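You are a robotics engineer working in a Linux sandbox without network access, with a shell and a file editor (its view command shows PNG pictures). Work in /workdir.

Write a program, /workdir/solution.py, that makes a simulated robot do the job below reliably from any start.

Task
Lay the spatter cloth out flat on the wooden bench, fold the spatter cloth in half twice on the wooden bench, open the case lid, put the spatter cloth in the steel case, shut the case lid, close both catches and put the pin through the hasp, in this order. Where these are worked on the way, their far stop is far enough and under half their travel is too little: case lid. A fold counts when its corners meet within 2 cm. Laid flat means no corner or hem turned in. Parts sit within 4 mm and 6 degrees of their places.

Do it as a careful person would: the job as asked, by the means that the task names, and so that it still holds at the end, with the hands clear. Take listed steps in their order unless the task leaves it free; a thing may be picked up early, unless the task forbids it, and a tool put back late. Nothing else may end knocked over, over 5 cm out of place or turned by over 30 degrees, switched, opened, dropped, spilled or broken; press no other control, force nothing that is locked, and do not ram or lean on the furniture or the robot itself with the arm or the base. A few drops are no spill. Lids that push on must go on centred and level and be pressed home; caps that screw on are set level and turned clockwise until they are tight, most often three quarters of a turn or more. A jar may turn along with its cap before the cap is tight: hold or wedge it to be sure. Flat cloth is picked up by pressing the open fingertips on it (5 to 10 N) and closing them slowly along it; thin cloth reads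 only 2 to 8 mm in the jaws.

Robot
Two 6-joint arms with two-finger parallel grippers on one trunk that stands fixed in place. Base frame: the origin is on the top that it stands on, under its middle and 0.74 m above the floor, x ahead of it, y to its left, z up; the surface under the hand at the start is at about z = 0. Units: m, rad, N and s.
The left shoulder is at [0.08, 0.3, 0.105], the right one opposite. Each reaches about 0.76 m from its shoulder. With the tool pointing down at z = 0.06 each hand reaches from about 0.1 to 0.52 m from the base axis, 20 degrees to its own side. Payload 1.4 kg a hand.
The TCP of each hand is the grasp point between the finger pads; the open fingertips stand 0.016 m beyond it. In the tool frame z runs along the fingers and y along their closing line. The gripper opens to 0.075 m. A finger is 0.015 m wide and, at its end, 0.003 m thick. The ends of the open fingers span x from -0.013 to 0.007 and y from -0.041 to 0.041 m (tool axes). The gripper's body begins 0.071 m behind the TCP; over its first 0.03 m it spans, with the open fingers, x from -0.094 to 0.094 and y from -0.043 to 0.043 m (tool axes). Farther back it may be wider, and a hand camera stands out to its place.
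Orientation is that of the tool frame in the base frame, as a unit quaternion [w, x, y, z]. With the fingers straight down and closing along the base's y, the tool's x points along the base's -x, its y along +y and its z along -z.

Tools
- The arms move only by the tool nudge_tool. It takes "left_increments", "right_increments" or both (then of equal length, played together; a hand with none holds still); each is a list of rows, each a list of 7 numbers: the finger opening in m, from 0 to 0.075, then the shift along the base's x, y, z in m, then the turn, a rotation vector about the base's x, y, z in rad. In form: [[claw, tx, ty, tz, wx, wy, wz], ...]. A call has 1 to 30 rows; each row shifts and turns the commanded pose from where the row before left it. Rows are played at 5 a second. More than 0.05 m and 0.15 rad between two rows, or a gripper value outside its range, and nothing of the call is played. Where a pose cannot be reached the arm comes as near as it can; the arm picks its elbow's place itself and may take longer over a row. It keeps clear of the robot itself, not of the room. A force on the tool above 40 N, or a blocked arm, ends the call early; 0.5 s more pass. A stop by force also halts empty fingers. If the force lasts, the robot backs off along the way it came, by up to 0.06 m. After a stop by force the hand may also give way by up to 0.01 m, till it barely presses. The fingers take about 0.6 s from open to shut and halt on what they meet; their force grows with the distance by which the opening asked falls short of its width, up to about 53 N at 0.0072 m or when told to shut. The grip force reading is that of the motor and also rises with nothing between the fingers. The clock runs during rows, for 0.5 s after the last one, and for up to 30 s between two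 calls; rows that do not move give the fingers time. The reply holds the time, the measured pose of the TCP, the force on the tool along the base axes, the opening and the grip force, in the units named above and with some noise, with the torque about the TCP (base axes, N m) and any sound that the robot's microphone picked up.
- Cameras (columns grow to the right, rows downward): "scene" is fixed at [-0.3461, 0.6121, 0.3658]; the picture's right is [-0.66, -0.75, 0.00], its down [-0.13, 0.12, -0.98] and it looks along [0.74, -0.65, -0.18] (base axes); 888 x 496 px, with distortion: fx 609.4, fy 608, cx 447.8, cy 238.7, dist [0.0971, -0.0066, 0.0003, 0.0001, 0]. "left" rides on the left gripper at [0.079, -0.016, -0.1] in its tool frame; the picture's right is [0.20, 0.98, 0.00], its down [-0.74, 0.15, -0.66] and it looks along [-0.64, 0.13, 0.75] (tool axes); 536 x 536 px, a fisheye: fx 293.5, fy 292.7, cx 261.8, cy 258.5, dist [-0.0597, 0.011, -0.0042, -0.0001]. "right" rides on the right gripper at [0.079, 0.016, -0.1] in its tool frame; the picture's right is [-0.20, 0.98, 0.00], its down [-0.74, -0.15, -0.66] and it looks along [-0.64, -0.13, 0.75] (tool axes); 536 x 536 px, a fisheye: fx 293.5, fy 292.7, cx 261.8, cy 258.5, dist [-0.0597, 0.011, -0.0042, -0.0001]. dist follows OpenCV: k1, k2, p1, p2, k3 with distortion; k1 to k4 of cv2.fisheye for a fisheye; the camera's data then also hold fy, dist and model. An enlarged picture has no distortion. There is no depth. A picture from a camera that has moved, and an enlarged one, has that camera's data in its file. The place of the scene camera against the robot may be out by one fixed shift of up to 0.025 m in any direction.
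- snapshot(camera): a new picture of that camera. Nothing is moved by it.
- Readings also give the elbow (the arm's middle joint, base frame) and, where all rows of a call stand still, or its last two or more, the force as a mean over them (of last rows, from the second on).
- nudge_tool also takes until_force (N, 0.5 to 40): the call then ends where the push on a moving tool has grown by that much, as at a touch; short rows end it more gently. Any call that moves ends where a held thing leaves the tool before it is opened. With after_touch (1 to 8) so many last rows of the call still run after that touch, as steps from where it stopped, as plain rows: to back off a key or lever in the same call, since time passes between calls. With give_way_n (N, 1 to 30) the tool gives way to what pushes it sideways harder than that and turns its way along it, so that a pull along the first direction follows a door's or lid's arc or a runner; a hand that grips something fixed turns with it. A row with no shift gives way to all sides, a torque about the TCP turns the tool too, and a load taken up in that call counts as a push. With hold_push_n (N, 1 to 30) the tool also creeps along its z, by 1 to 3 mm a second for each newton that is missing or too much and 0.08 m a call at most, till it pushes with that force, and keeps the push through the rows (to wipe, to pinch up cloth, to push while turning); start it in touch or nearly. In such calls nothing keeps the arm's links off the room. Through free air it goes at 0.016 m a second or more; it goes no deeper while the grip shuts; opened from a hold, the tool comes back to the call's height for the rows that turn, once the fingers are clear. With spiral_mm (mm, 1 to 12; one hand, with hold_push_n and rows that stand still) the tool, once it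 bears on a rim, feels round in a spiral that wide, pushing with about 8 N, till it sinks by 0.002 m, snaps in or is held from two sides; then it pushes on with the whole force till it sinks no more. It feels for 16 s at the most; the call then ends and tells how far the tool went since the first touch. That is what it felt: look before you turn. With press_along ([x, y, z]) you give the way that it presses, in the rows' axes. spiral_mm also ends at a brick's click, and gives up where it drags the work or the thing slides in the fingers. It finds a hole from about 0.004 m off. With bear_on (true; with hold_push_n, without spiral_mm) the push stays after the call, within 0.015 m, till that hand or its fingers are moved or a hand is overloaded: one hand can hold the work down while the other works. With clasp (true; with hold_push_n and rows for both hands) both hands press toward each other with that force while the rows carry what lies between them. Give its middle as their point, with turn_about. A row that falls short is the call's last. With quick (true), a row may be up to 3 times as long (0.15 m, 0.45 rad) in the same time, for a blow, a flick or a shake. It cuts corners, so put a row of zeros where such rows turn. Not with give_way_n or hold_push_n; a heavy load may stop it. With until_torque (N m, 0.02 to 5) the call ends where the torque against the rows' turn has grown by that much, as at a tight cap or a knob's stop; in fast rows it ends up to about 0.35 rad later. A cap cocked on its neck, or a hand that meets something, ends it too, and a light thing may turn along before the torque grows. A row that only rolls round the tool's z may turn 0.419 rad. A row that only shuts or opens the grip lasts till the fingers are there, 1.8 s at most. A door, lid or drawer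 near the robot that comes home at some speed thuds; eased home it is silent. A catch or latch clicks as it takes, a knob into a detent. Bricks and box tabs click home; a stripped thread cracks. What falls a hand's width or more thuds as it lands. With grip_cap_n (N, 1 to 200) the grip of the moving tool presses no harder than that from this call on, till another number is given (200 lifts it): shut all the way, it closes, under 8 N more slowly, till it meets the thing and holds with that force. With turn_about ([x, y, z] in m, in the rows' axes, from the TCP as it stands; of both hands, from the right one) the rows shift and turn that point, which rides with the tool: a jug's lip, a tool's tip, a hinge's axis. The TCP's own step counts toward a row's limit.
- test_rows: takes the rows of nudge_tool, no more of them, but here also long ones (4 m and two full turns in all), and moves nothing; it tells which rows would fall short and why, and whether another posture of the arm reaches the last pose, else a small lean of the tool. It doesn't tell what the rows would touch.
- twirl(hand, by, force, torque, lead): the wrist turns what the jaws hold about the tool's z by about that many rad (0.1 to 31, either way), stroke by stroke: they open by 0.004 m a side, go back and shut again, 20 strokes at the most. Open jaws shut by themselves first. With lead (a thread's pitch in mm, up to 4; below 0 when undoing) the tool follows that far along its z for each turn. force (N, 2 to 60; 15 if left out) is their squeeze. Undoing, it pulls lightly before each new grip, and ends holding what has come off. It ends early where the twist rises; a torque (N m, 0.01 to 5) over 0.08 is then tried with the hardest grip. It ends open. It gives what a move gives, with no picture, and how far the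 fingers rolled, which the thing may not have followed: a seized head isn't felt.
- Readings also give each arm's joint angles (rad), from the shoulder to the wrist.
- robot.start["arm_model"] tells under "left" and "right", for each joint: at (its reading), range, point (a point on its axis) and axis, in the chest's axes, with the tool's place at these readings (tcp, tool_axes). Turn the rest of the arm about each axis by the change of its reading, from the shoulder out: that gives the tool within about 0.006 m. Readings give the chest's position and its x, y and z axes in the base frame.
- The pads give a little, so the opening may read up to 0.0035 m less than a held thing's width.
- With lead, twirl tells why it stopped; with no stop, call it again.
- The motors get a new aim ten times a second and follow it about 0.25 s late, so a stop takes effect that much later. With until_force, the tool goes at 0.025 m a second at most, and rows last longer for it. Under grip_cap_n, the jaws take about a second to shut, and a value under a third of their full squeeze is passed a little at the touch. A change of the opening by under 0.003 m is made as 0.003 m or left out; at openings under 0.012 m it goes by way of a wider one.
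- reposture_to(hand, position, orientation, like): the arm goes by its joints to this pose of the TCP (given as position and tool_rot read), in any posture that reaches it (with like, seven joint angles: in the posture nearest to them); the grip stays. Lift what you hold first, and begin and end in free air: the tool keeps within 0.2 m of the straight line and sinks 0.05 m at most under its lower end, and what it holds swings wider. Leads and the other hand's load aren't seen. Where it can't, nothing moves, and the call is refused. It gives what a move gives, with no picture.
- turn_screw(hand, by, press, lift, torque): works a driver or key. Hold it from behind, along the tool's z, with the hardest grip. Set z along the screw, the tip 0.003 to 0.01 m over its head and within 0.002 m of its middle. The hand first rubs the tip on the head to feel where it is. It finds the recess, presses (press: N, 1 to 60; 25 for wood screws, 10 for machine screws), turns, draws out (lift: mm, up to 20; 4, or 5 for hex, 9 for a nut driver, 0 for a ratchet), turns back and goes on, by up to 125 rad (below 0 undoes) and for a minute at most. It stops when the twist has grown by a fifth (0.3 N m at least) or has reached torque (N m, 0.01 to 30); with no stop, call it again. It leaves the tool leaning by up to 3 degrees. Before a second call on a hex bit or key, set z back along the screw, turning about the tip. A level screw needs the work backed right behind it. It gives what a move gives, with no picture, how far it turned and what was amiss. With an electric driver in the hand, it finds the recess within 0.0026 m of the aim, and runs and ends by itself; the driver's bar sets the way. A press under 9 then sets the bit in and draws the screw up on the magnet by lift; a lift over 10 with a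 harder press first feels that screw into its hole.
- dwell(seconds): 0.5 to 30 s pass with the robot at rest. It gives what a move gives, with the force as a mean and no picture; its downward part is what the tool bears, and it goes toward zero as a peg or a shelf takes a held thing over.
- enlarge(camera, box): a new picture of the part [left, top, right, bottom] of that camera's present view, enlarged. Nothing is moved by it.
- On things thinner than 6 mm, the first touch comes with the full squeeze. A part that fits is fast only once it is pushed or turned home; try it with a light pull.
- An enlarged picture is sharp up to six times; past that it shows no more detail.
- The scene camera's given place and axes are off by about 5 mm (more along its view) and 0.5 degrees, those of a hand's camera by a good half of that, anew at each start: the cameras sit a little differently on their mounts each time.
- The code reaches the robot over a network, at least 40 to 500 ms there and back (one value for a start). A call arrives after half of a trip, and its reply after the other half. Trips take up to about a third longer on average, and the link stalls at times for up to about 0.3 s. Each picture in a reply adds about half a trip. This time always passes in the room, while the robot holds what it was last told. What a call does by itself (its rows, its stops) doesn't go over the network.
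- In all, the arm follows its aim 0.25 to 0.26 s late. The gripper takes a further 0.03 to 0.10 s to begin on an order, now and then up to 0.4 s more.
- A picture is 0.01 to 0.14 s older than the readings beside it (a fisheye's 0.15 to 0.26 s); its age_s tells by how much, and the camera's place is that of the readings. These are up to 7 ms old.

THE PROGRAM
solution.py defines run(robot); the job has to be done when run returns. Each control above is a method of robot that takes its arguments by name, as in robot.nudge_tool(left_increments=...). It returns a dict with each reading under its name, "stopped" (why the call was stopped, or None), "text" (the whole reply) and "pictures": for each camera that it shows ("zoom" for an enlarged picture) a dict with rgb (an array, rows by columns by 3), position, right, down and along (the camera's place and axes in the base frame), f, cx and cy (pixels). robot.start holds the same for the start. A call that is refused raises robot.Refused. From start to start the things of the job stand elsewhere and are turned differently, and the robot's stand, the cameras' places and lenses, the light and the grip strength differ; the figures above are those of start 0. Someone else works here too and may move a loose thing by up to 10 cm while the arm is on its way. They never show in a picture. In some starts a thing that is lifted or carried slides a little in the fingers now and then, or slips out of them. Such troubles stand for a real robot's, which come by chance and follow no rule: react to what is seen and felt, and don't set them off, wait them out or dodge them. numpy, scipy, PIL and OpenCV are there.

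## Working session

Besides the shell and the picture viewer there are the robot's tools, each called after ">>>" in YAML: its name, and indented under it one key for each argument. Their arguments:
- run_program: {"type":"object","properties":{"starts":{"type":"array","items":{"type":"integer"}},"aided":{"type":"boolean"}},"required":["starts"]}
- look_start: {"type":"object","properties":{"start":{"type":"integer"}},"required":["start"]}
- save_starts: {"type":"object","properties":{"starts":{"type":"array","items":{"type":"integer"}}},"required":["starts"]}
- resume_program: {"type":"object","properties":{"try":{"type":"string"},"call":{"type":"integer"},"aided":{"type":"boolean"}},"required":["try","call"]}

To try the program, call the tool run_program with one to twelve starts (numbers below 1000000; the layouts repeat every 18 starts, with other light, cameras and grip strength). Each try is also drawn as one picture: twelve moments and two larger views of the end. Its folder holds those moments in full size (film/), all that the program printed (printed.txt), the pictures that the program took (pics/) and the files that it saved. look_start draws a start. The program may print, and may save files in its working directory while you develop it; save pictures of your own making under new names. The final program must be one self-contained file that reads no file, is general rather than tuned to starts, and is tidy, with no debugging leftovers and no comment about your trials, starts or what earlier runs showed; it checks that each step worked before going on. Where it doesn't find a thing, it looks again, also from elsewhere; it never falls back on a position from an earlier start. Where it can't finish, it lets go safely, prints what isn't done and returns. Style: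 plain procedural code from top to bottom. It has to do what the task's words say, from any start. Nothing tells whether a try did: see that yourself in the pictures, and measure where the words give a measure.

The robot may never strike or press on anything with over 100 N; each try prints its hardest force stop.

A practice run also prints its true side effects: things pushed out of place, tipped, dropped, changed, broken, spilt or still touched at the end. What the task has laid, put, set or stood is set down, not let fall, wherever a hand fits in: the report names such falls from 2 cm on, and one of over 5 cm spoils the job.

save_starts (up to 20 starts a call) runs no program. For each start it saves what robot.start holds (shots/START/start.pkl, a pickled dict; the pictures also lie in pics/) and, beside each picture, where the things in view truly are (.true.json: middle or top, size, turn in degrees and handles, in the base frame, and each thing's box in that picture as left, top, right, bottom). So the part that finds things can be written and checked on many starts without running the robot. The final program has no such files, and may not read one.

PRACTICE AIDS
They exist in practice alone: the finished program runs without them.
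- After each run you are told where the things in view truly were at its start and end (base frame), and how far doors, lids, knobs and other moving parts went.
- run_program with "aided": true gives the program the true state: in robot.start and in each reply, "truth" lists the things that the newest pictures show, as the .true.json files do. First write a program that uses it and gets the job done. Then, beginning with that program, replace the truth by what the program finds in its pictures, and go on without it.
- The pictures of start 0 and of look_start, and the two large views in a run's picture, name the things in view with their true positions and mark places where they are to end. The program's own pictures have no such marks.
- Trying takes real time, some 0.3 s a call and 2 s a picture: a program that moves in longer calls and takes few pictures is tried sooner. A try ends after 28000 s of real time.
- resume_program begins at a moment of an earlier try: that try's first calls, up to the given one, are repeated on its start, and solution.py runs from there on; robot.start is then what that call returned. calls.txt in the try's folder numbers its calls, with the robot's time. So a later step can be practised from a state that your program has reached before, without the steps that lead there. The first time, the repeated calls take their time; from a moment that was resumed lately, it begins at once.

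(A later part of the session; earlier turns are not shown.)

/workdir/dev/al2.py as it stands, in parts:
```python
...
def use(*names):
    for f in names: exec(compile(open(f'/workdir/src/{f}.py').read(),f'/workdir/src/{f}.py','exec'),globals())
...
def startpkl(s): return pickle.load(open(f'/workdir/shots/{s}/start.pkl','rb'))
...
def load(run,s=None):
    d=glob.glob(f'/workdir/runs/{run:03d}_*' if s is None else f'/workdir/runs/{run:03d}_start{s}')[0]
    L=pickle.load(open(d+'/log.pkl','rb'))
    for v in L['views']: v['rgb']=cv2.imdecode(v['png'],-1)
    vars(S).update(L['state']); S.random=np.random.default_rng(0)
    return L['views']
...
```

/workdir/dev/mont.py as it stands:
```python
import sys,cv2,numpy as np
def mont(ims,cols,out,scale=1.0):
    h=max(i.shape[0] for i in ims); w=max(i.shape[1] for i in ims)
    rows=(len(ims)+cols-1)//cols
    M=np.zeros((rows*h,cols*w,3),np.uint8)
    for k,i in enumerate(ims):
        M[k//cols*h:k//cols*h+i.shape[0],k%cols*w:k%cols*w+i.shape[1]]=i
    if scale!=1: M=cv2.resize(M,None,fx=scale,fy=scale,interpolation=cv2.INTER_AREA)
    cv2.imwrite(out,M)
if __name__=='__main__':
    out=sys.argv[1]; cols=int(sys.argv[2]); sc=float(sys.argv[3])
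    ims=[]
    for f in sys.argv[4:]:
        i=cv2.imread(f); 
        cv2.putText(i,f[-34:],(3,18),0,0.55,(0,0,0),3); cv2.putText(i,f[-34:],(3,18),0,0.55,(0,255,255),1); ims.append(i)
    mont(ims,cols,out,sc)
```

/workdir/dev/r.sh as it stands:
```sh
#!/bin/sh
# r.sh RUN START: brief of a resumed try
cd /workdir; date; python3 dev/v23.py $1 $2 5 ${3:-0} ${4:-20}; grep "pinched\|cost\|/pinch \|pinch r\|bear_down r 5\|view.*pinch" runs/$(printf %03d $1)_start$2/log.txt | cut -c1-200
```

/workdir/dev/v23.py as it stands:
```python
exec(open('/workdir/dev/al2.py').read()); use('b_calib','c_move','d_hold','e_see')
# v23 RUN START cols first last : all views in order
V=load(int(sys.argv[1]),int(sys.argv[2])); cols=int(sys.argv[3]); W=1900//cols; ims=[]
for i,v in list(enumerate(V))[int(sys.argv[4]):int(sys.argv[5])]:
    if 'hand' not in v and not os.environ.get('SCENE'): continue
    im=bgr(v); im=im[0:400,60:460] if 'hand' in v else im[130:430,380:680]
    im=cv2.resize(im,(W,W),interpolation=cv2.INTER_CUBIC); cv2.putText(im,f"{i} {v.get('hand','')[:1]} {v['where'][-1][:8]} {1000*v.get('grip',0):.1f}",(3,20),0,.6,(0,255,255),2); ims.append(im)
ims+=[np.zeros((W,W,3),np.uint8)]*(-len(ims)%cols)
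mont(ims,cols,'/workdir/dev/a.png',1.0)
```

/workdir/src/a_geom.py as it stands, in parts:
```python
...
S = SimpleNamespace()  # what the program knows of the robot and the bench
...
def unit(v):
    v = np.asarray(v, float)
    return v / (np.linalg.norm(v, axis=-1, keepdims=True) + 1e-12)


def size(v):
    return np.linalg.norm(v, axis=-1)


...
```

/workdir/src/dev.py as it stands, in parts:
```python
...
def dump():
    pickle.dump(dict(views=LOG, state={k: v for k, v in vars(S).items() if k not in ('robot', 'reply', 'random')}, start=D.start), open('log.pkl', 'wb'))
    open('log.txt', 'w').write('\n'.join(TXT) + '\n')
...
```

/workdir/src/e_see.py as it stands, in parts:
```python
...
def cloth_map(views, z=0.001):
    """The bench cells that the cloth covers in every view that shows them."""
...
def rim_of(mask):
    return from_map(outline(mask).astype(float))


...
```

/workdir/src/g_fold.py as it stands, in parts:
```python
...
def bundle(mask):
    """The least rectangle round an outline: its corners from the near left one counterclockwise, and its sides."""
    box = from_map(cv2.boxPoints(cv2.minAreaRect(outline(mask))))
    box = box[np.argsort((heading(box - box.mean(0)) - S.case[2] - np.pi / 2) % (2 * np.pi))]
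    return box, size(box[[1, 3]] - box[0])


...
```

>>> resume_program:
  try: "021_start2"
  call: 208
  aided: true

```text
start 2: the program ran to its end; ended at 433 s after 51 calls; force stops 0; side effects: none; picture: runs/026_start2/film.png
truly, at the start (base frame, m): spatter cloth middle [0.256, -0.228, 0.018], its own corners [[0.28, -0.148, 0.001], [0.352, -0.274, 0.001], [0.302, -0.223, 0.034], [0.147, -0.174, 0.001]], 28% lying open; wooden bench top [0.245, 0.2, 0.0], turned 90.0 degrees; case lid middle [0.32, 0.088, 0.054], turned to -0.0 degrees (shut 0.0, open 102.0); steel case top [0.32, 0.095, 0.004], turned 0.0 degrees; locking pin middle [0.157, -0.052, 0.008], turned -169.0 degrees; bracket rib middle [0.385, 0.34, 0.041], turned -90.0 degrees; box leaflet middle [0.539, -0.31, 0.133], turned -90.0 degrees; clamp nut middle [0.295, 0.332, 0.022], turned -90.0 degrees; clamp strap middle [0.325, 0.39, 0.025], turned -90.0 degrees; clamp strap middle [0.325, 0.446, 0.025], turned -90.0 degrees; clamp nut middle [0.22, 0.332, 0.022], turned -90.0 degrees; heel pin middle [0.21, 0.39, 0.025], turned -90.0 degrees; steel case middle [0.306, 0.083, 0.025], turned 0.0 degrees; tee weld sample middle [0.245, -0.465, 0.022], turned -90.0 degrees; heel pin middle [0.21, 0.446, 0.025], turned -90.0 degrees; far case catch middle [0.39, -0.053, 0.03], turned to 50.0 degrees (shut 0.0, open 50.0)
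truly, at the end (base frame, m): spatter cloth middle [0.32, -0.248, 0.014], its own corners [[0.256, -0.193, 0.001], [0.264, -0.196, 0.001], [0.244, -0.186, 0.017], [0.255, -0.187, 0.001]], 24% lying open; wooden bench top [0.245, 0.2, 0.0], turned 90.0 degrees; case lid middle [0.32, 0.088, 0.054], turned to -0.0 degrees (shut 0.0, open 102.0); steel case top [0.32, 0.095, 0.004], turned 0.0 degrees; locking pin middle [0.156, -0.053, 0.008], turned -169.0 degrees; clamp nut middle [0.295, 0.332, 0.022], turned -90.0 degrees; clamp nut middle [0.22, 0.332, 0.022], turned -90.0 degrees; heel pin middle [0.21, 0.39, 0.025], turned -90.0 degrees; stop pin middle [0.15, 0.334, 0.035], turned -90.0 degrees; clamp strap middle [0.325, 0.39, 0.025], turned -90.0 degrees; tee weld sample middle [0.245, -0.465, 0.022], turned -90.0 degrees; stop pin middle [0.15, 0.39, 0.035], turned -90.0 degrees; bracket rib middle [0.385, 0.34, 0.041], turned -90.0 degrees; heel pin middle [0.21, 0.446, 0.025], turned -90.0 degrees; clamp strap middle [0.325, 0.446, 0.025], turned -90.0 degrees; butt weld sample middle [0.16, -0.439, 0.018], turned -90.0 degrees
truly, parts that move: case lid turns from 0 (shut) to 102 (open) degrees: -0 at the start, -0 to -0 on the way, -0 at the end; far case catch turns from 0 (shut) to 50 (open) degrees: 50 at the start, 50 to 50 on the way, 50 at the end; near case catch turns from 0 (shut) to 50 (open) degrees: 50 at the start, 50 to 50 on the way, 50 at the end
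[27 t=396 w=114] STATE fold2 0.27 0.03 [[-0.052,-0.206,0.007],[-0.053,-0.202,0.001],[-0.049,-0.214,0.009],[-0.051,-0.197,0.01]] pairs mm [7.0,17.0,10.0,15.0,9.0,10.0]
[51 t=433 w=233] STATE mock 0.24 0.045 [[-0.064,-0.288,0.001],[-0.056,-0.291,0.001],[-0.076,-0.281,0.017],[-0.065,-0.282,0.001]] pairs mm [9.0,19.0,6.0,27.0,21.0,13.0]
```

```bash
/workdir/dev/r.sh 26 2
```

```text
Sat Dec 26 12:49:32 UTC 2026
[2 t=357 w=6] cost 0.001991
[7 t=367 w=16]     flip/pinch/bear_down r 5 tip [0.007,-0.4822,0.003] F [0.5,0.1,7.3] w 0.05 0.1 
[8 t=367 w=18]   view 0 right main/flip/pinch [[-0.061,-0.195,0.005],[-0.062,-0.198,0.001],[-0.072,-0.483,0.001],[-0.063,-0.479,0.003]] 0.5 0.02
[9 t=372 w=35]     flip/pinch r 13 tip [-0.0005,-0.4806,0.0074] F [-1.3,0.1,9.0] w 0.0023 60.1 
[11 t=373 w=40]   view 1 right main/flip/pinch [[-0.052,-0.206,0.008],[-0.055,-0.203,0.001],[-0.062,-0.504,0.002],[-0.06,-0.505,0.004]] 0.47 0.036
[11 t=373 w=40] pinched right 0.0023
[27 t=396 w=114] cost 0.001376
[32 t=406 w=132]     mock/pinch/bear_down r 5 tip [0.0118,-0.3481,0.0036] F [1.1,-0.2,7.6] w 0.0569 0.1 
[33 t=406 w=134]   view 8 right main/mock/pinch [[-0.054,-0.206,0.007],[-0.055,-0.202,0.001],[-0.052,-0.212,0.009],[-0.053,-0.197,0.009]] 0.26 0.033
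[34 t=410 w=154]     mock/pinch r 15 tip [0.0131,-0.3451,0.0122] F [0.4,-0.9,7.8] w 0.0032 60.1 
[37 t=412 w=163]   view 9 right main/mock/pinch [[-0.054,-0.214,0.008],[-0.056,-0.21,0.001],[-0.057,-0.23,0.009],[-0.053,-0.209,0.01]] 0.25 0.039
[37 t=412 w=163] pinched right 0.0032
```

View /workdir/dev/a.png

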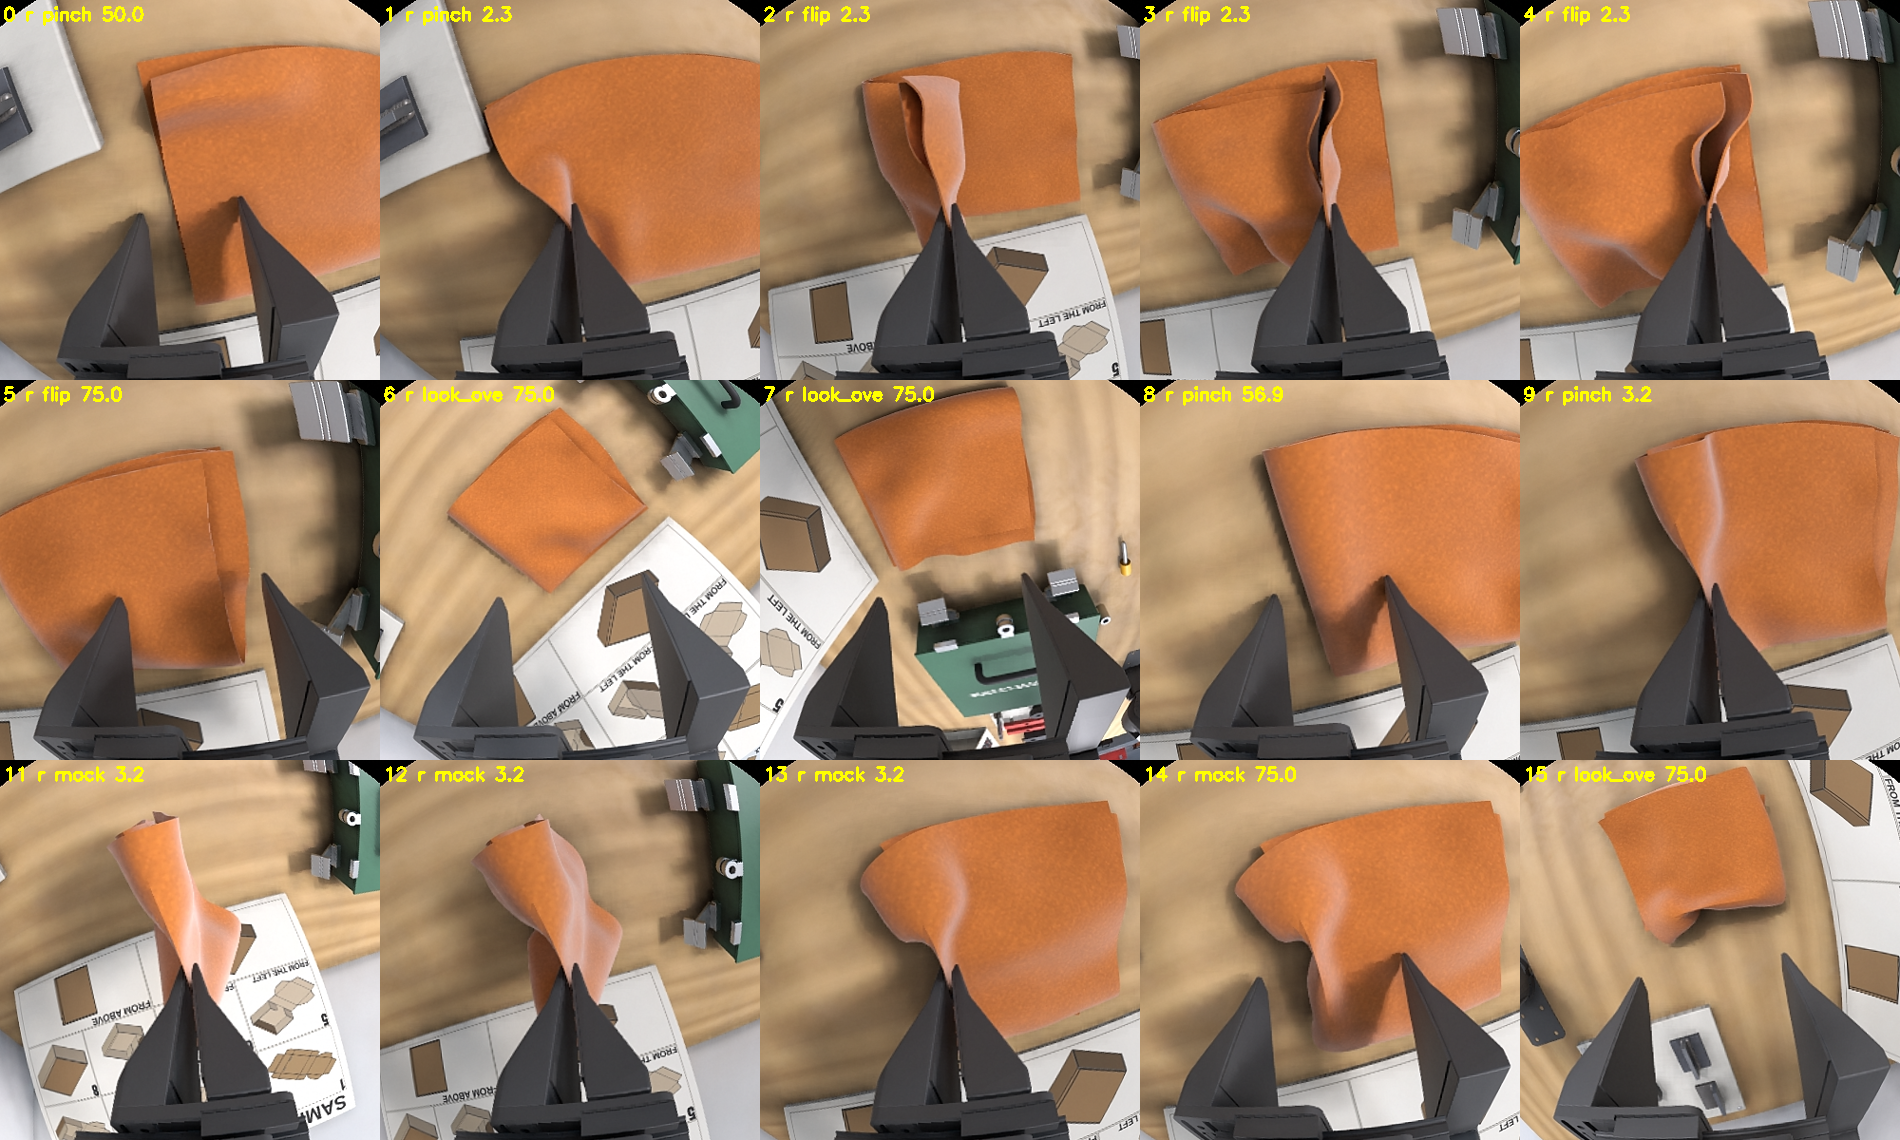

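```bash
cd /workdir
cat > /tmp/fl.py <<'E'
exec(open('/workdir/dev/al2.py').read()); use('b_calib','c_move','d_hold','e_see')
note=lambda *a:None
out=[]
for run in (21,20):
  for s in (0,1,2,3,4,7,8,9,10,12,13,17):
    V=load(run,s); S.robot=SimpleNamespace(start=startpkl(s))
    for i,v in enumerate(V):
        if 'tag' in v:
            views=[]; j=i
            while V[j]['where'][-1]=='look_over' and V[j].get('hand')=='right' and (j==i or 'tag' not in V[j]): views.append(V[j]); j-=1
            if not views: continue
            mask=cloth_map(views); t=v['truth']['spatter cloth']
            out.append(dict(run=run,s=s,i=i,tag=v['tag'],mask=mask,n=len(views),t=t,case=S.case.copy()))
pickle.dump(out,open('/workdir/dev/masks.pkl','wb'))
E
time python3 /tmp/fl.py; cat > /tmp/fl2.py <<'E'
exec(open('/workdir/dev/al2.py').read()); use('b_calib','c_move','d_hold','e_see','g_fold')
for e in sorted(pickle.load(open('/workdir/dev/masks.pkl','rb')),key=lambda e:-e['t']['lies_open']):
    if e['t']['lies_open']<.88: break
    S.case=e['case']; mask=e['mask']; box,sides=bundle(mask); rim=rim_of(mask)
    d=[unit(box[k]-box[(k+2)%4]) for k in range(4)]; c=np.array([rim[np.argmax(rim@u)] for u in d])
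    T=np.array(e['t']['own_corners']); 
    f=lambda c:(np.round(1000*size(c-np.roll(c,1,0))).astype(int).tolist(),np.round(1000*size(c[:2]-c[2:])).astype(int).tolist())
    print(e['run'],e['s'],e['tag'],e['t']['lies_open'],e['t']['top_z'],'area %.3f'%(mask.sum()/303**2),(sides*1000).round(),*f(c),'| true',min(f(T)[0]),min(f(T)[1]),T[:,2].max())
E
python3 /tmp/fl2.py
```

```text
21 17 flat 1.0 0.017 area 0.995 [310. 304.] [298, 300, 284, 301] [428, 409] | true 291 411 0.001
21 0 flat 0.99 0.018 area 0.994 [310. 307.] [295, 296, 297, 305] [428, 416] | true 287 416 0.006
21 2 flat 0.99 0.014 area 1.002 [312. 306.] [298, 301, 297, 301] [425, 421] | true 293 422 0.014
21 10 flat 0.99 0.013 area 0.994 [311. 307.] [296, 300, 293, 305] [431, 413] | true 294 415 0.001
21 12 flat 0.99 0.01 area 0.994 [307. 307.] [301, 294, 301, 301] [430, 417] | true 296 420 0.001
21 7 flat 0.98 0.018 area 0.989 [310. 303.] [298, 292, 290, 307] [426, 414] | true 283 412 0.015
21 7 pushed 0.98 0.014 area 0.985 [311. 304.] [302, 300, 274, 307] [428, 409] | true 276 410 0.01
21 9 pushed 0.98 0.014 area 0.970 [310. 299.] [296, 295, 286, 296] [410, 420] | true 289 420 0.001
21 10 pushed 0.98 0.011 area 0.975 [308. 303.] [300, 295, 287, 300] [424, 412] | true 292 416 0.001
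20 4 flat 0.98 0.018 area 0.962 [305. 305.] [281, 294, 294, 302] [406, 422] | true 290 409 0.001
20 10 flat 0.98 0.02 area 0.955 [309. 300.] [273, 305, 284, 302] [417, 408] | true 282 412 0.001
21 9 flat 0.97 0.02 area 0.947 [306. 296.] [293, 298, 285, 295] [411, 418] | true 291 420 0.001
20 0 flat 0.97 0.019 area 0.951 [311. 299.] [275, 311, 280, 300] [417, 408] | true 287 413 0.002
20 0 flat 0.97 0.019 area 0.971 [311. 302.] [275, 311, 283, 304] [417, 414] | true 286 414 0.002
20 0 flat 0.97 0.02 area 0.975 [312. 304.] [274, 309, 293, 306] [420, 417] | true 285 415 0.002
20 7 flat 0.97 0.017 area 0.984 [311. 308.] [291, 304, 277, 302] [428, 403] | true 271 386 0.003
20 8 flat 0.97 0.012 area 0.980 [314. 304.] [298, 299, 290, 298] [430, 408] | true 293 411 0.004
20 10 flat 0.97 0.019 area 0.982 [309. 308.] [282, 297, 303, 304] [423, 415] | true 287 420 0.004
21 1 flat 0.96 0.019 area 0.975 [312. 306.] [292, 302, 255, 306] [389, 427] | true 254 361 0.009
20 8 flat 0.96 0.016 area 0.979 [317. 301.] [297, 303, 278, 302] [429, 405] | true 283 407 0.004
20 8 flat 0.96 0.019 area 0.967 [313. 300.] [283, 309, 285, 299] [423, 409] | true 290 415 0.001
20 10 flat 0.96 0.02 area 0.970 [309. 304.] [270, 302, 296, 300] [415, 411] | true 279 412 0.001
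21 1 pushed 0.95 0.018 area 0.968 [311. 308.] [302, 307, 233, 310] [392, 422] | true 237 361 0.001
21 8 flat 0.95 0.031 area 0.942 [303. 302.] [273, 267, 295, 301] [397, 406] | true 256 381 0.001
21 12 pushed 0.95 0.02 area 0.951 [309. 304.] [300, 301, 262, 304] [426, 399] | true 265 403 0.001
20 7 flat 0.95 0.024 area 0.957 [307. 304.] [292, 286, 266, 305] [416, 395] | true 247 378 0.001
21 1 flat 0.94 0.02 area 0.942 [304. 296.] [291, 293, 275, 300] [412, 408] | true 261 397 0.001
21 2 pushed 0.94 0.021 area 0.932 [314. 298.] [295, 310, 252, 299] [415, 402] | true 253 407 0.008
21 17 again 0.94 0.02 area 0.936 [305. 306.] [299, 290, 263, 302] [420, 395] | true 263 400 0.001
20 1 flat 0.94 0.018 area 0.931 [302. 298.] [286, 293, 277, 302] [415, 404] | true 270 400 0.001
20 4 flat 0.94 0.021 area 0.946 [308. 300.] [288, 299, 277, 308] [412, 417] | true 272 402 0.006
20 4 flat 0.94 0.021 area 0.955 [311. 301.] [281, 304, 268, 311] [406, 419] | true 265 390 0.002
20 7 flat 0.94 0.02 area 0.953 [315. 300.] [299, 299, 253, 305] [424, 393] | true 256 377 0.001
20 12 flat 0.94 0.022 area 0.948 [305. 301.] [280, 286, 290, 303] [412, 408] | true 267 410 0.001
21 17 pushed 0.93 0.021 area 0.935 [310. 304.] [302, 298, 250, 304] [419, 395] | true 251 397 0.002
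21 8 flat 0.92 0.02 area 0.915 [303. 294.] [275, 293, 271, 295] [395, 408] | true 273 399 0.001
21 8 flat 0.91 0.023 area 0.890 [302. 289.] [269, 289, 261, 295] [386, 403] | true 264 391 0.001
21 17 pushed 0.91 0.026 area 0.905 [310. 303.] [302, 292, 240, 304] [415, 387] | true 238 393 0.001
20 0 flat 0.91 0.035 area 0.914 [318. 285.] [280, 303, 252, 302] [405, 401] | true 255 406 0.001
20 7 flat 0.91 0.027 area 0.917 [316. 285.] [274, 299, 253, 304] [415, 385] | true 256 369 0.002
20 12 flat 0.91 0.019 area 0.917 [301. 294.] [286, 271, 285, 296] [411, 393] | true 258 400 0.017
21 4 flat 0.9 0.033 area 0.891 [301. 304.] [236, 283, 298, 301] [394, 394] | true 231 395 0.012
21 8 flat 0.9 0.04 area 0.894 [307. 294.] [283, 293, 238, 298] [389, 397] | true 240 394 0.001
21 1 flat 0.89 0.022 area 0.899 [307. 288.] [275, 298, 248, 301] [405, 390] | true 227 388 0.001
21 4 flat 0.89 0.028 area 0.874 [307. 289.] [287, 286, 263, 308] [391, 417] | true 265 393 0.008
21 8 flat 0.89 0.026 area 0.888 [305. 296.] [289, 290, 276, 302] [405, 413] | true 276 401 0.007
21 4 flat 0.88 0.029 area 0.864 [308. 286.] [273, 294, 263, 308] [386, 419] | true 266 390 0.008
20 0 flat 0.88 0.026 area 0.883 [308. 275.] [262, 303, 248, 306] [397, 397] | true 250 399 0.001
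20 7 flat 0.88 0.026 area 0.892 [314. 279.] [271, 292, 240, 306] [404, 382] | true 243 383 0.001
real	1m14.690s
user	1m58.538s
sys	0m3.655s
```

```bash
cd /workdir; wc -l src/*; cat src/a_geom.py src/d_hold.py
```

```text
    169 src/a_geom.py
    113 src/b_calib.py
    314 src/c_move.py
    151 src/d_hold.py
     74 src/dev.py
    180 src/e_see.py
    284 src/f_flat.py
     60 src/g_fold.py
    269 src/h_case.py
      0 src/old
     76 src/x10.py
     32 src/x11.py
     40 src/x12.py
    101 src/x13.py
     46 src/x14.py
     20 src/x15.py
     41 src/x8.py
     75 src/x9.py
   2045 total
"""Lay the spatter cloth flat, fold it twice, shut it in the steel case, close the catches and pin the hasp."""
import itertools
from types import SimpleNamespace

import cv2
import numpy as np
from scipy.ndimage import label, map_coordinates
from scipy.optimize import least_squares
from scipy.spatial.transform import Rotation

# ---------------------------------------------------------------- the arms

SIDE = {"left": 1.0, "right": -1.0}
OTHER = {"left": "right", "right": "left"}
JOINT_LOW = np.array([-2.5, -1.536, 0.4, -1.536, -1.536, -2.059])
JOINT_HIGH = np.array([2.5, 2.059, 3.054, 1.536, 1.536, 2.059])
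DOWN = np.diag([-1.0, 1.0, -1.0])
UP = np.array([0.0, 0.0, 1.0])
TIP = np.array([0.003, 0.0, 0.016])  # between the fingertips, in tool axes
OPEN = 0.075

S = SimpleNamespace()  # what the program knows of the robot and the bench


class Failed(Exception):
    """A step could not be done."""


def unit(v):
    v = np.asarray(v, float)
    return v / (np.linalg.norm(v, axis=-1, keepdims=True) + 1e-12)


def size(v):
    return np.linalg.norm(v, axis=-1)


def turn(axis, angle):
    """Rotation matrices about the x, y or z axis (0, 1, 2)."""
    angle = np.asarray(angle, float)
    i, j = (axis + 1) % 3, (axis + 2) % 3
    R = np.zeros(angle.shape + (3, 3))
    R[..., axis, axis] = 1
    R[..., i, i] = R[..., j, j] = np.cos(angle)
    R[..., j, i] = np.sin(angle)
    R[..., i, j] = -np.sin(angle)
    return R


def spin(vector):
    return Rotation.from_rotvec(vector).as_matrix()


def arm_base(hand):
    return np.array([0.06, 0.3 * SIDE[hand], 0.105])


def links(hand, q):
    """Origin and axes of the upper arm, the forearm, the wrist and the tool at joint angles q."""
    q = np.moveaxis(np.asarray(q, float), -1, 0)
    post = turn(2, q[0])
    upper = post @ turn(1, q[1])
    fore = upper @ turn(1, q[2])
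    wrist = fore @ turn(1, q[3])
    tool = wrist @ turn(0, q[4]) @ turn(2, q[5])
    shoulder = arm_base(hand) + post @ [0.02, 0, 0]
    elbow = shoulder + upper @ [0, 0, 0.264]
    swivel = elbow + fore @ [-0.06, 0, 0.245] + wrist @ [0, 0, 0.074]
    return (shoulder, upper), (elbow, fore), (swivel, wrist), (swivel + tool @ [0.044, 0, 0.1663], tool)


def forward(hand, q):
    return links(hand, q)[3]


def inverse(hand, p, R):
    """Joint angles for TCP poses; NaN where the arm is too short."""
    w = p - R @ [0.044, 0, 0.1663] - arm_base(hand)
    post = np.arctan2(w[..., 1], w[..., 0])
    M = turn(2, -post) @ R
    pitch = (np.arctan2(M[..., 0, 2], M[..., 2, 2]) + 1) % (2 * np.pi) - 1
    out = size(w[..., :2]) - 0.02 - 0.074 * np.sin(pitch)
    up = w[..., 2] - 0.074 * np.cos(pitch)
    a, b = 0.264, np.hypot(0.06, 0.245)
    cosine = (out ** 2 + up ** 2 - a ** 2 - b ** 2) / (2 * a * b)
    bend = np.arccos(np.where(abs(cosine) > 1, np.nan, cosine))
    lift = np.arctan2(out, up) - np.arctan2(b * np.sin(bend), a + b * np.cos(bend))
    elbow = bend + np.arctan2(0.06, 0.245)
    swing = -np.arcsin(np.clip(M[..., 1, 2], -1, 1))
    return np.stack([post, lift, elbow, pitch - lift - elbow, swing, np.arctan2(M[..., 1, 0], M[..., 1, 1])], -1)


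def joint_room(q):
    """How far the tightest joint is from its limit, or the wrist from over the base; negative out of reach."""
    pitch = np.cumsum(q[..., 1:4], -1)
    out = 0.02 + np.sin(pitch) @ [0.264, 0.245, 0.074] - 0.06 * np.cos(pitch[..., 1])
    return np.nan_to_num(np.minimum(np.minimum(q - JOINT_LOW, JOINT_HIGH - q).min(-1), 4 * (out - 0.05)), nan=-1.0)


def read_joints(reply, hand):
    j, s = reply[hand + "_joint angles"], -SIDE[hand]
    return np.array([s * j[0], j[1], j[3], j[4], s * (j[5] - np.pi / 2), s * j[6]])


def true_tool(hand, q, errors):
    """The true TCP pose at readings q. errors: joint offsets, base shift, camera shift and turn, base tilt."""
    p, R = forward(hand, q + errors[:6])
    tilt = spin([*errors[15:], 0])
    return (p - arm_base(hand)) @ tilt.T + arm_base(hand) + errors[6:9], tilt @ R


def readings_for(hand, p, R):
    """The joint readings at which the TCP truly has this pose."""
    errors = S.errors[hand]
    tilt = spin([*errors[15:], 0])
    return inverse(hand, (p - arm_base(hand) - errors[6:9]) @ tilt + arm_base(hand), tilt.T @ R) - errors[:6]


def true_camera(hand, q, errors):
    p, R = true_tool(hand, q, errors)
    s = SIDE[hand]
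    along, right = unit([-0.643, 0.133 * s, 0.754]), unit([0.203 * s, 0.979, 0])
    down = unit(np.cross(along, right))
    mount = np.column_stack([np.cross(down, along), down, along])
    return p + R @ ([0.079, -0.0163 * s, -0.1002] + errors[9:12]), R @ spin(errors[12:15]) @ mount


# ---------------------------------------------------------------- the cameras

def to_pixels(view, X):
    """Pixels of points given in the camera's own axes."""
    r = np.hypot(X[..., 0], X[..., 1]) + 1e-12
    if view.get("model") == "fisheye":
        t = np.minimum(np.arctan2(r, X[..., 2]), 1.5)
        scale = t * np.polyval([*view["dist"][3::-1], 1], t * t) / r
    else:
        scale = 1 / np.maximum(X[..., 2], 1e-6)
    return X[..., :2] * scale[..., None] * [view["f"], view.get("fy", view["f"])] + [view["cx"], view["cy"]]


def to_rays(view, pixels):
    """Directions of pixels in the camera's own axes."""
    xy = (np.asarray(pixels, float) - [view["cx"], view["cy"]]) / [view["f"], view.get("fy", view["f"])]
    t = r = size(xy)[..., None]
    if view.get("model") == "fisheye":
        for _ in range(8):
            t = np.minimum(r / np.polyval([*view["dist"][3::-1], 1], t * t), 1.5)
    else:
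        t = np.arctan(r)
    return np.concatenate([unit(xy) * np.sin(t), np.cos(t)], -1)


def project(view, points):
    return to_pixels(view, (np.asarray(points, float) - view["eye"]) @ view["axes"])


def rays(view, pixels):
    return to_rays(view, pixels) @ view["axes"].T


def on_plane(view, pixels, z):
    d = rays(view, pixels)
    return view["eye"] + d * ((z - view["eye"][2]) / np.minimum(d[..., 2:], -1e-6))


def sample(view, image, points):
    """The values of an image of this view at a grid of points in the room."""
    uv = project(view, points).astype(np.float32)
    return cv2.remap(image.astype(np.float32), uv[..., 0], uv[..., 1], cv2.INTER_LINEAR)


# ---------------------------------------------------------------- taking and carrying

HOVER = 0.06
RELEASE = 0.022  # from this height the pinched pleat springs open as it lands


def heading(v):
    return np.arctan2(v[..., 1], v[..., 0])


def level(angle):
    """The level unit vector with this heading."""
    return np.stack([np.cos(angle), np.sin(angle), 0 * angle], -1)


def wrap(angle, period=2 * np.pi):
    return (angle + period / 2) % period - period / 2


def strain(hand, q, grip, want=0.015, **room):
    """A cost that is nil where the arm has room in its joints and round it, and passes 1 where it has too little."""
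    return (np.maximum(0.16 - joint_room(q), 0) / 0.09) ** 4 + (
        np.maximum(want - clearance(hand, q, grip, **room), 0) / (want - 0.004)) ** 4


def stance(hand, point, closing, grip, tilt=0.0, toward=(0, 0, 0), **room):
    """The best tool axes for a pinch at a point along the heading `closing`, and their cost.

    The fingertips are level, or by `tilt` the one ahead is higher. If they can, they point down and so far `toward`."""
    yaw, lean = (a.ravel() for a in np.meshgrid(closing + np.radians(np.arange(0, 360, 5)), np.arange(-0.75, 0.8, 0.05)))
    R = hand_axes(yaw, lean)
    cost = size(R[..., 2] * [1, 1, 0] - toward) ** 2 + 8 * wrap(yaw + np.pi / 2 - closing, np.pi) ** 2
    R, cost = spin(tilt * level(closing - np.pi / 2)) @ R[cost < 2], cost[cost < 2]
    for rise in (0, HOVER):
        q = joints_at(hand, point + rise * UP, R)
        cost = cost + strain(hand, q, grip, **room) + 0.015 * np.nan_to_num((q[:, 4:] ** 2).sum(1))
    return R[np.argmin(cost)], cost.min()


def stances(points, closing, grip, tilt):
    """The tool axes for hands that pinch at the same time and keep clear of each other, and the greater cost."""
    axes, costs, other = {}, {}, len(points) == 1
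    for hand in ("left", "right", "left") if len(points) > 1 else points:
        across = points.get(OTHER[hand], points[hand]) - points[hand]
        toward = unit(across) * max(0, 6 * (0.205 - size(across)))
        axes[hand], costs[hand] = stance(hand, points[hand], closing, grip, tilt, toward, other=other)
        other = joints_at(hand, points[hand] + HOVER / 2 * UP, axes[hand])
    return axes, max(costs.values())


def hover(hand, point, R, opening):
    if not travel(hand, joints_at(hand, point + HOVER * UP, R), grip=opening):
        raise Failed(f"the {hand} arm was kept from its place")


def bear_down(points, push):
    """From above them, set the fingertips on these points and press."""
    follow({hand: line(hand, point + 0.012 * UP) for hand, point in points.items()}, 0.02)
    settle({hand: point + 0.009 * UP for hand, point in points.items()}, 0.002)
    shift(points, -0.012 * UP)
    play({hand: [[S.grip[hand], 0, 0, 0, 0, 0, 0]] * 5 for hand in points}, hold_push_n=push, press_along=[0, 0, -1])


def pinch(points, way, push=7):
    """From above it, press the open fingertips on the cloth and close them along it. True if cloth is then held.

    The hands move on by `way` for each half of the closing, so the finger ahead stays and the other brings the hem."""
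    bear_down(points, push)
    for hand in points: look(hand)  # dev
    for _ in range(3):
        steps = np.arange(0, max(map(width, points)) - 0.003, 0.004)[::-1]
        rows = [[opening, *(0.002 * way), 0, 0, 0] for opening in steps] + [[0] * 7]
        if not play(dict.fromkeys(points, rows), hold_push_n=push, press_along=[0, 0, -1]):
            break
    S.held.update({hand: tip_pose(hand)[1] for hand in points})
    ease(points, 0.015)
    for hand in points: look(hand); note("pinched", hand, width(hand))  # dev
    return all(map(holds, points))


def holds(hand):
    return width(hand) > 0.00025


def ease(hands, height=0.012):
    """Take the push off the bench."""
    aims = {hand: tip_pose(hand)[0] * [1, 1, 0] + height * UP for hand in hands}
    shift(hands, (0.012 + height) * UP)
    settle(aims, 0.006)


def plan_carry(hand, route, beside):
    """Joint readings that take the fingertips along a route, the jaws kept square to the cloth as the arm allows."""
    start, R = tip_pose(hand)
    points = through([start, *route], 6)
    turning = Rotation.from_matrix(S.held[hand] @ R.T).as_rotvec()
    wishes = spin(np.linspace(0, 1, len(points))[:, None] * turning) @ R
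    path = [joints(hand)]
    for k, (point, wish) in enumerate(zip(points[1:], wishes[1:]), 1):
        hem, other = np.cross(wish[:, 1], UP), beside is not None and beside[k]
        for spread in (0.4, 0.12, 0.03):
            tries = spin(np.linspace(0, spread, 120)[:, None] * S.random.normal(size=(120, 3))) @ R
            q = joints_at(hand, point, tries)
            cost = 0.6 * angle_between(tries, wish) ** 2 + 2 * (tries[..., 1] @ hem) ** 2 + 0.2 * size(q - path[-1]) ** 2
            best = np.argmin(np.nan_to_num(cost + strain(hand, q, 0, 0.02, other=other), nan=1e9))
            R = tries[best]
        path.append(q[best])


def carry(routes, step=0.02, **options):
    """Take the hands along their routes, turning them to the axes in S.held."""
    paths = {}
    for hand in ("left", "right", "left") if len(routes) > 1 else routes:
        paths[hand] = plan_carry(hand, routes[hand], paths.get(OTHER[hand]))
    for hand, path in paths.items():  # dev
        note("carry", hand, "room", joint_room(path).min(), "clear", clearance(hand, path, 0, other=paths.get(OTHER[hand], False)).min(), "jump", abs(np.diff(path, axis=0)).max(), "z", forward(hand, path[-1])[1][:, 2].round(2), "y", forward(hand, path[-1])[1][:, 1].round(2))  # dev
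    return follow({hand: through(path, 4) for hand, path in paths.items()}, step, **options)


def turn_held(hands, angle):
    S.held.update({hand: turn(2, wrap(angle)) @ S.held[hand] for hand in hands})


def between_hands():
    return tip_pose("right")[0] - tip_pose("left")[0]


def abreast(x, y, z, span):
    """Places for the two hands side by side about a point of the case's frame."""
    return {hand: in_room(x, y + SIDE[hand] * span / 2, z) for hand in SIDE}


def stretch(most):
    """Move the hands apart till the cloth between them is taut. Returns how far apart they then are."""
    way = unit(between_hands())
    while size(between_hands()) < most:
        stopped = play({hand: [[0, *(-0.003 * SIDE[hand] * way), 0, 0, 0], [0] * 7, [0] * 7] for hand in SIDE})
        pull = np.subtract(S.reply["left_force"], S.reply["right_force"]) @ way / 2
        note("span", size(between_hands()), "pull", pull)  # dev
        if stopped or pull > 3:
            break
    return size(between_hands())


def let_go(hands, opening=0.06):
    """Open the fingers where they are and lift them clear."""
    fingers(hands, [0.012, opening / 2, opening, opening])
    carry({hand: [tip_pose(hand)[0] + 0.07 * UP] for hand in hands})wc: src/old: Is a directory
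```

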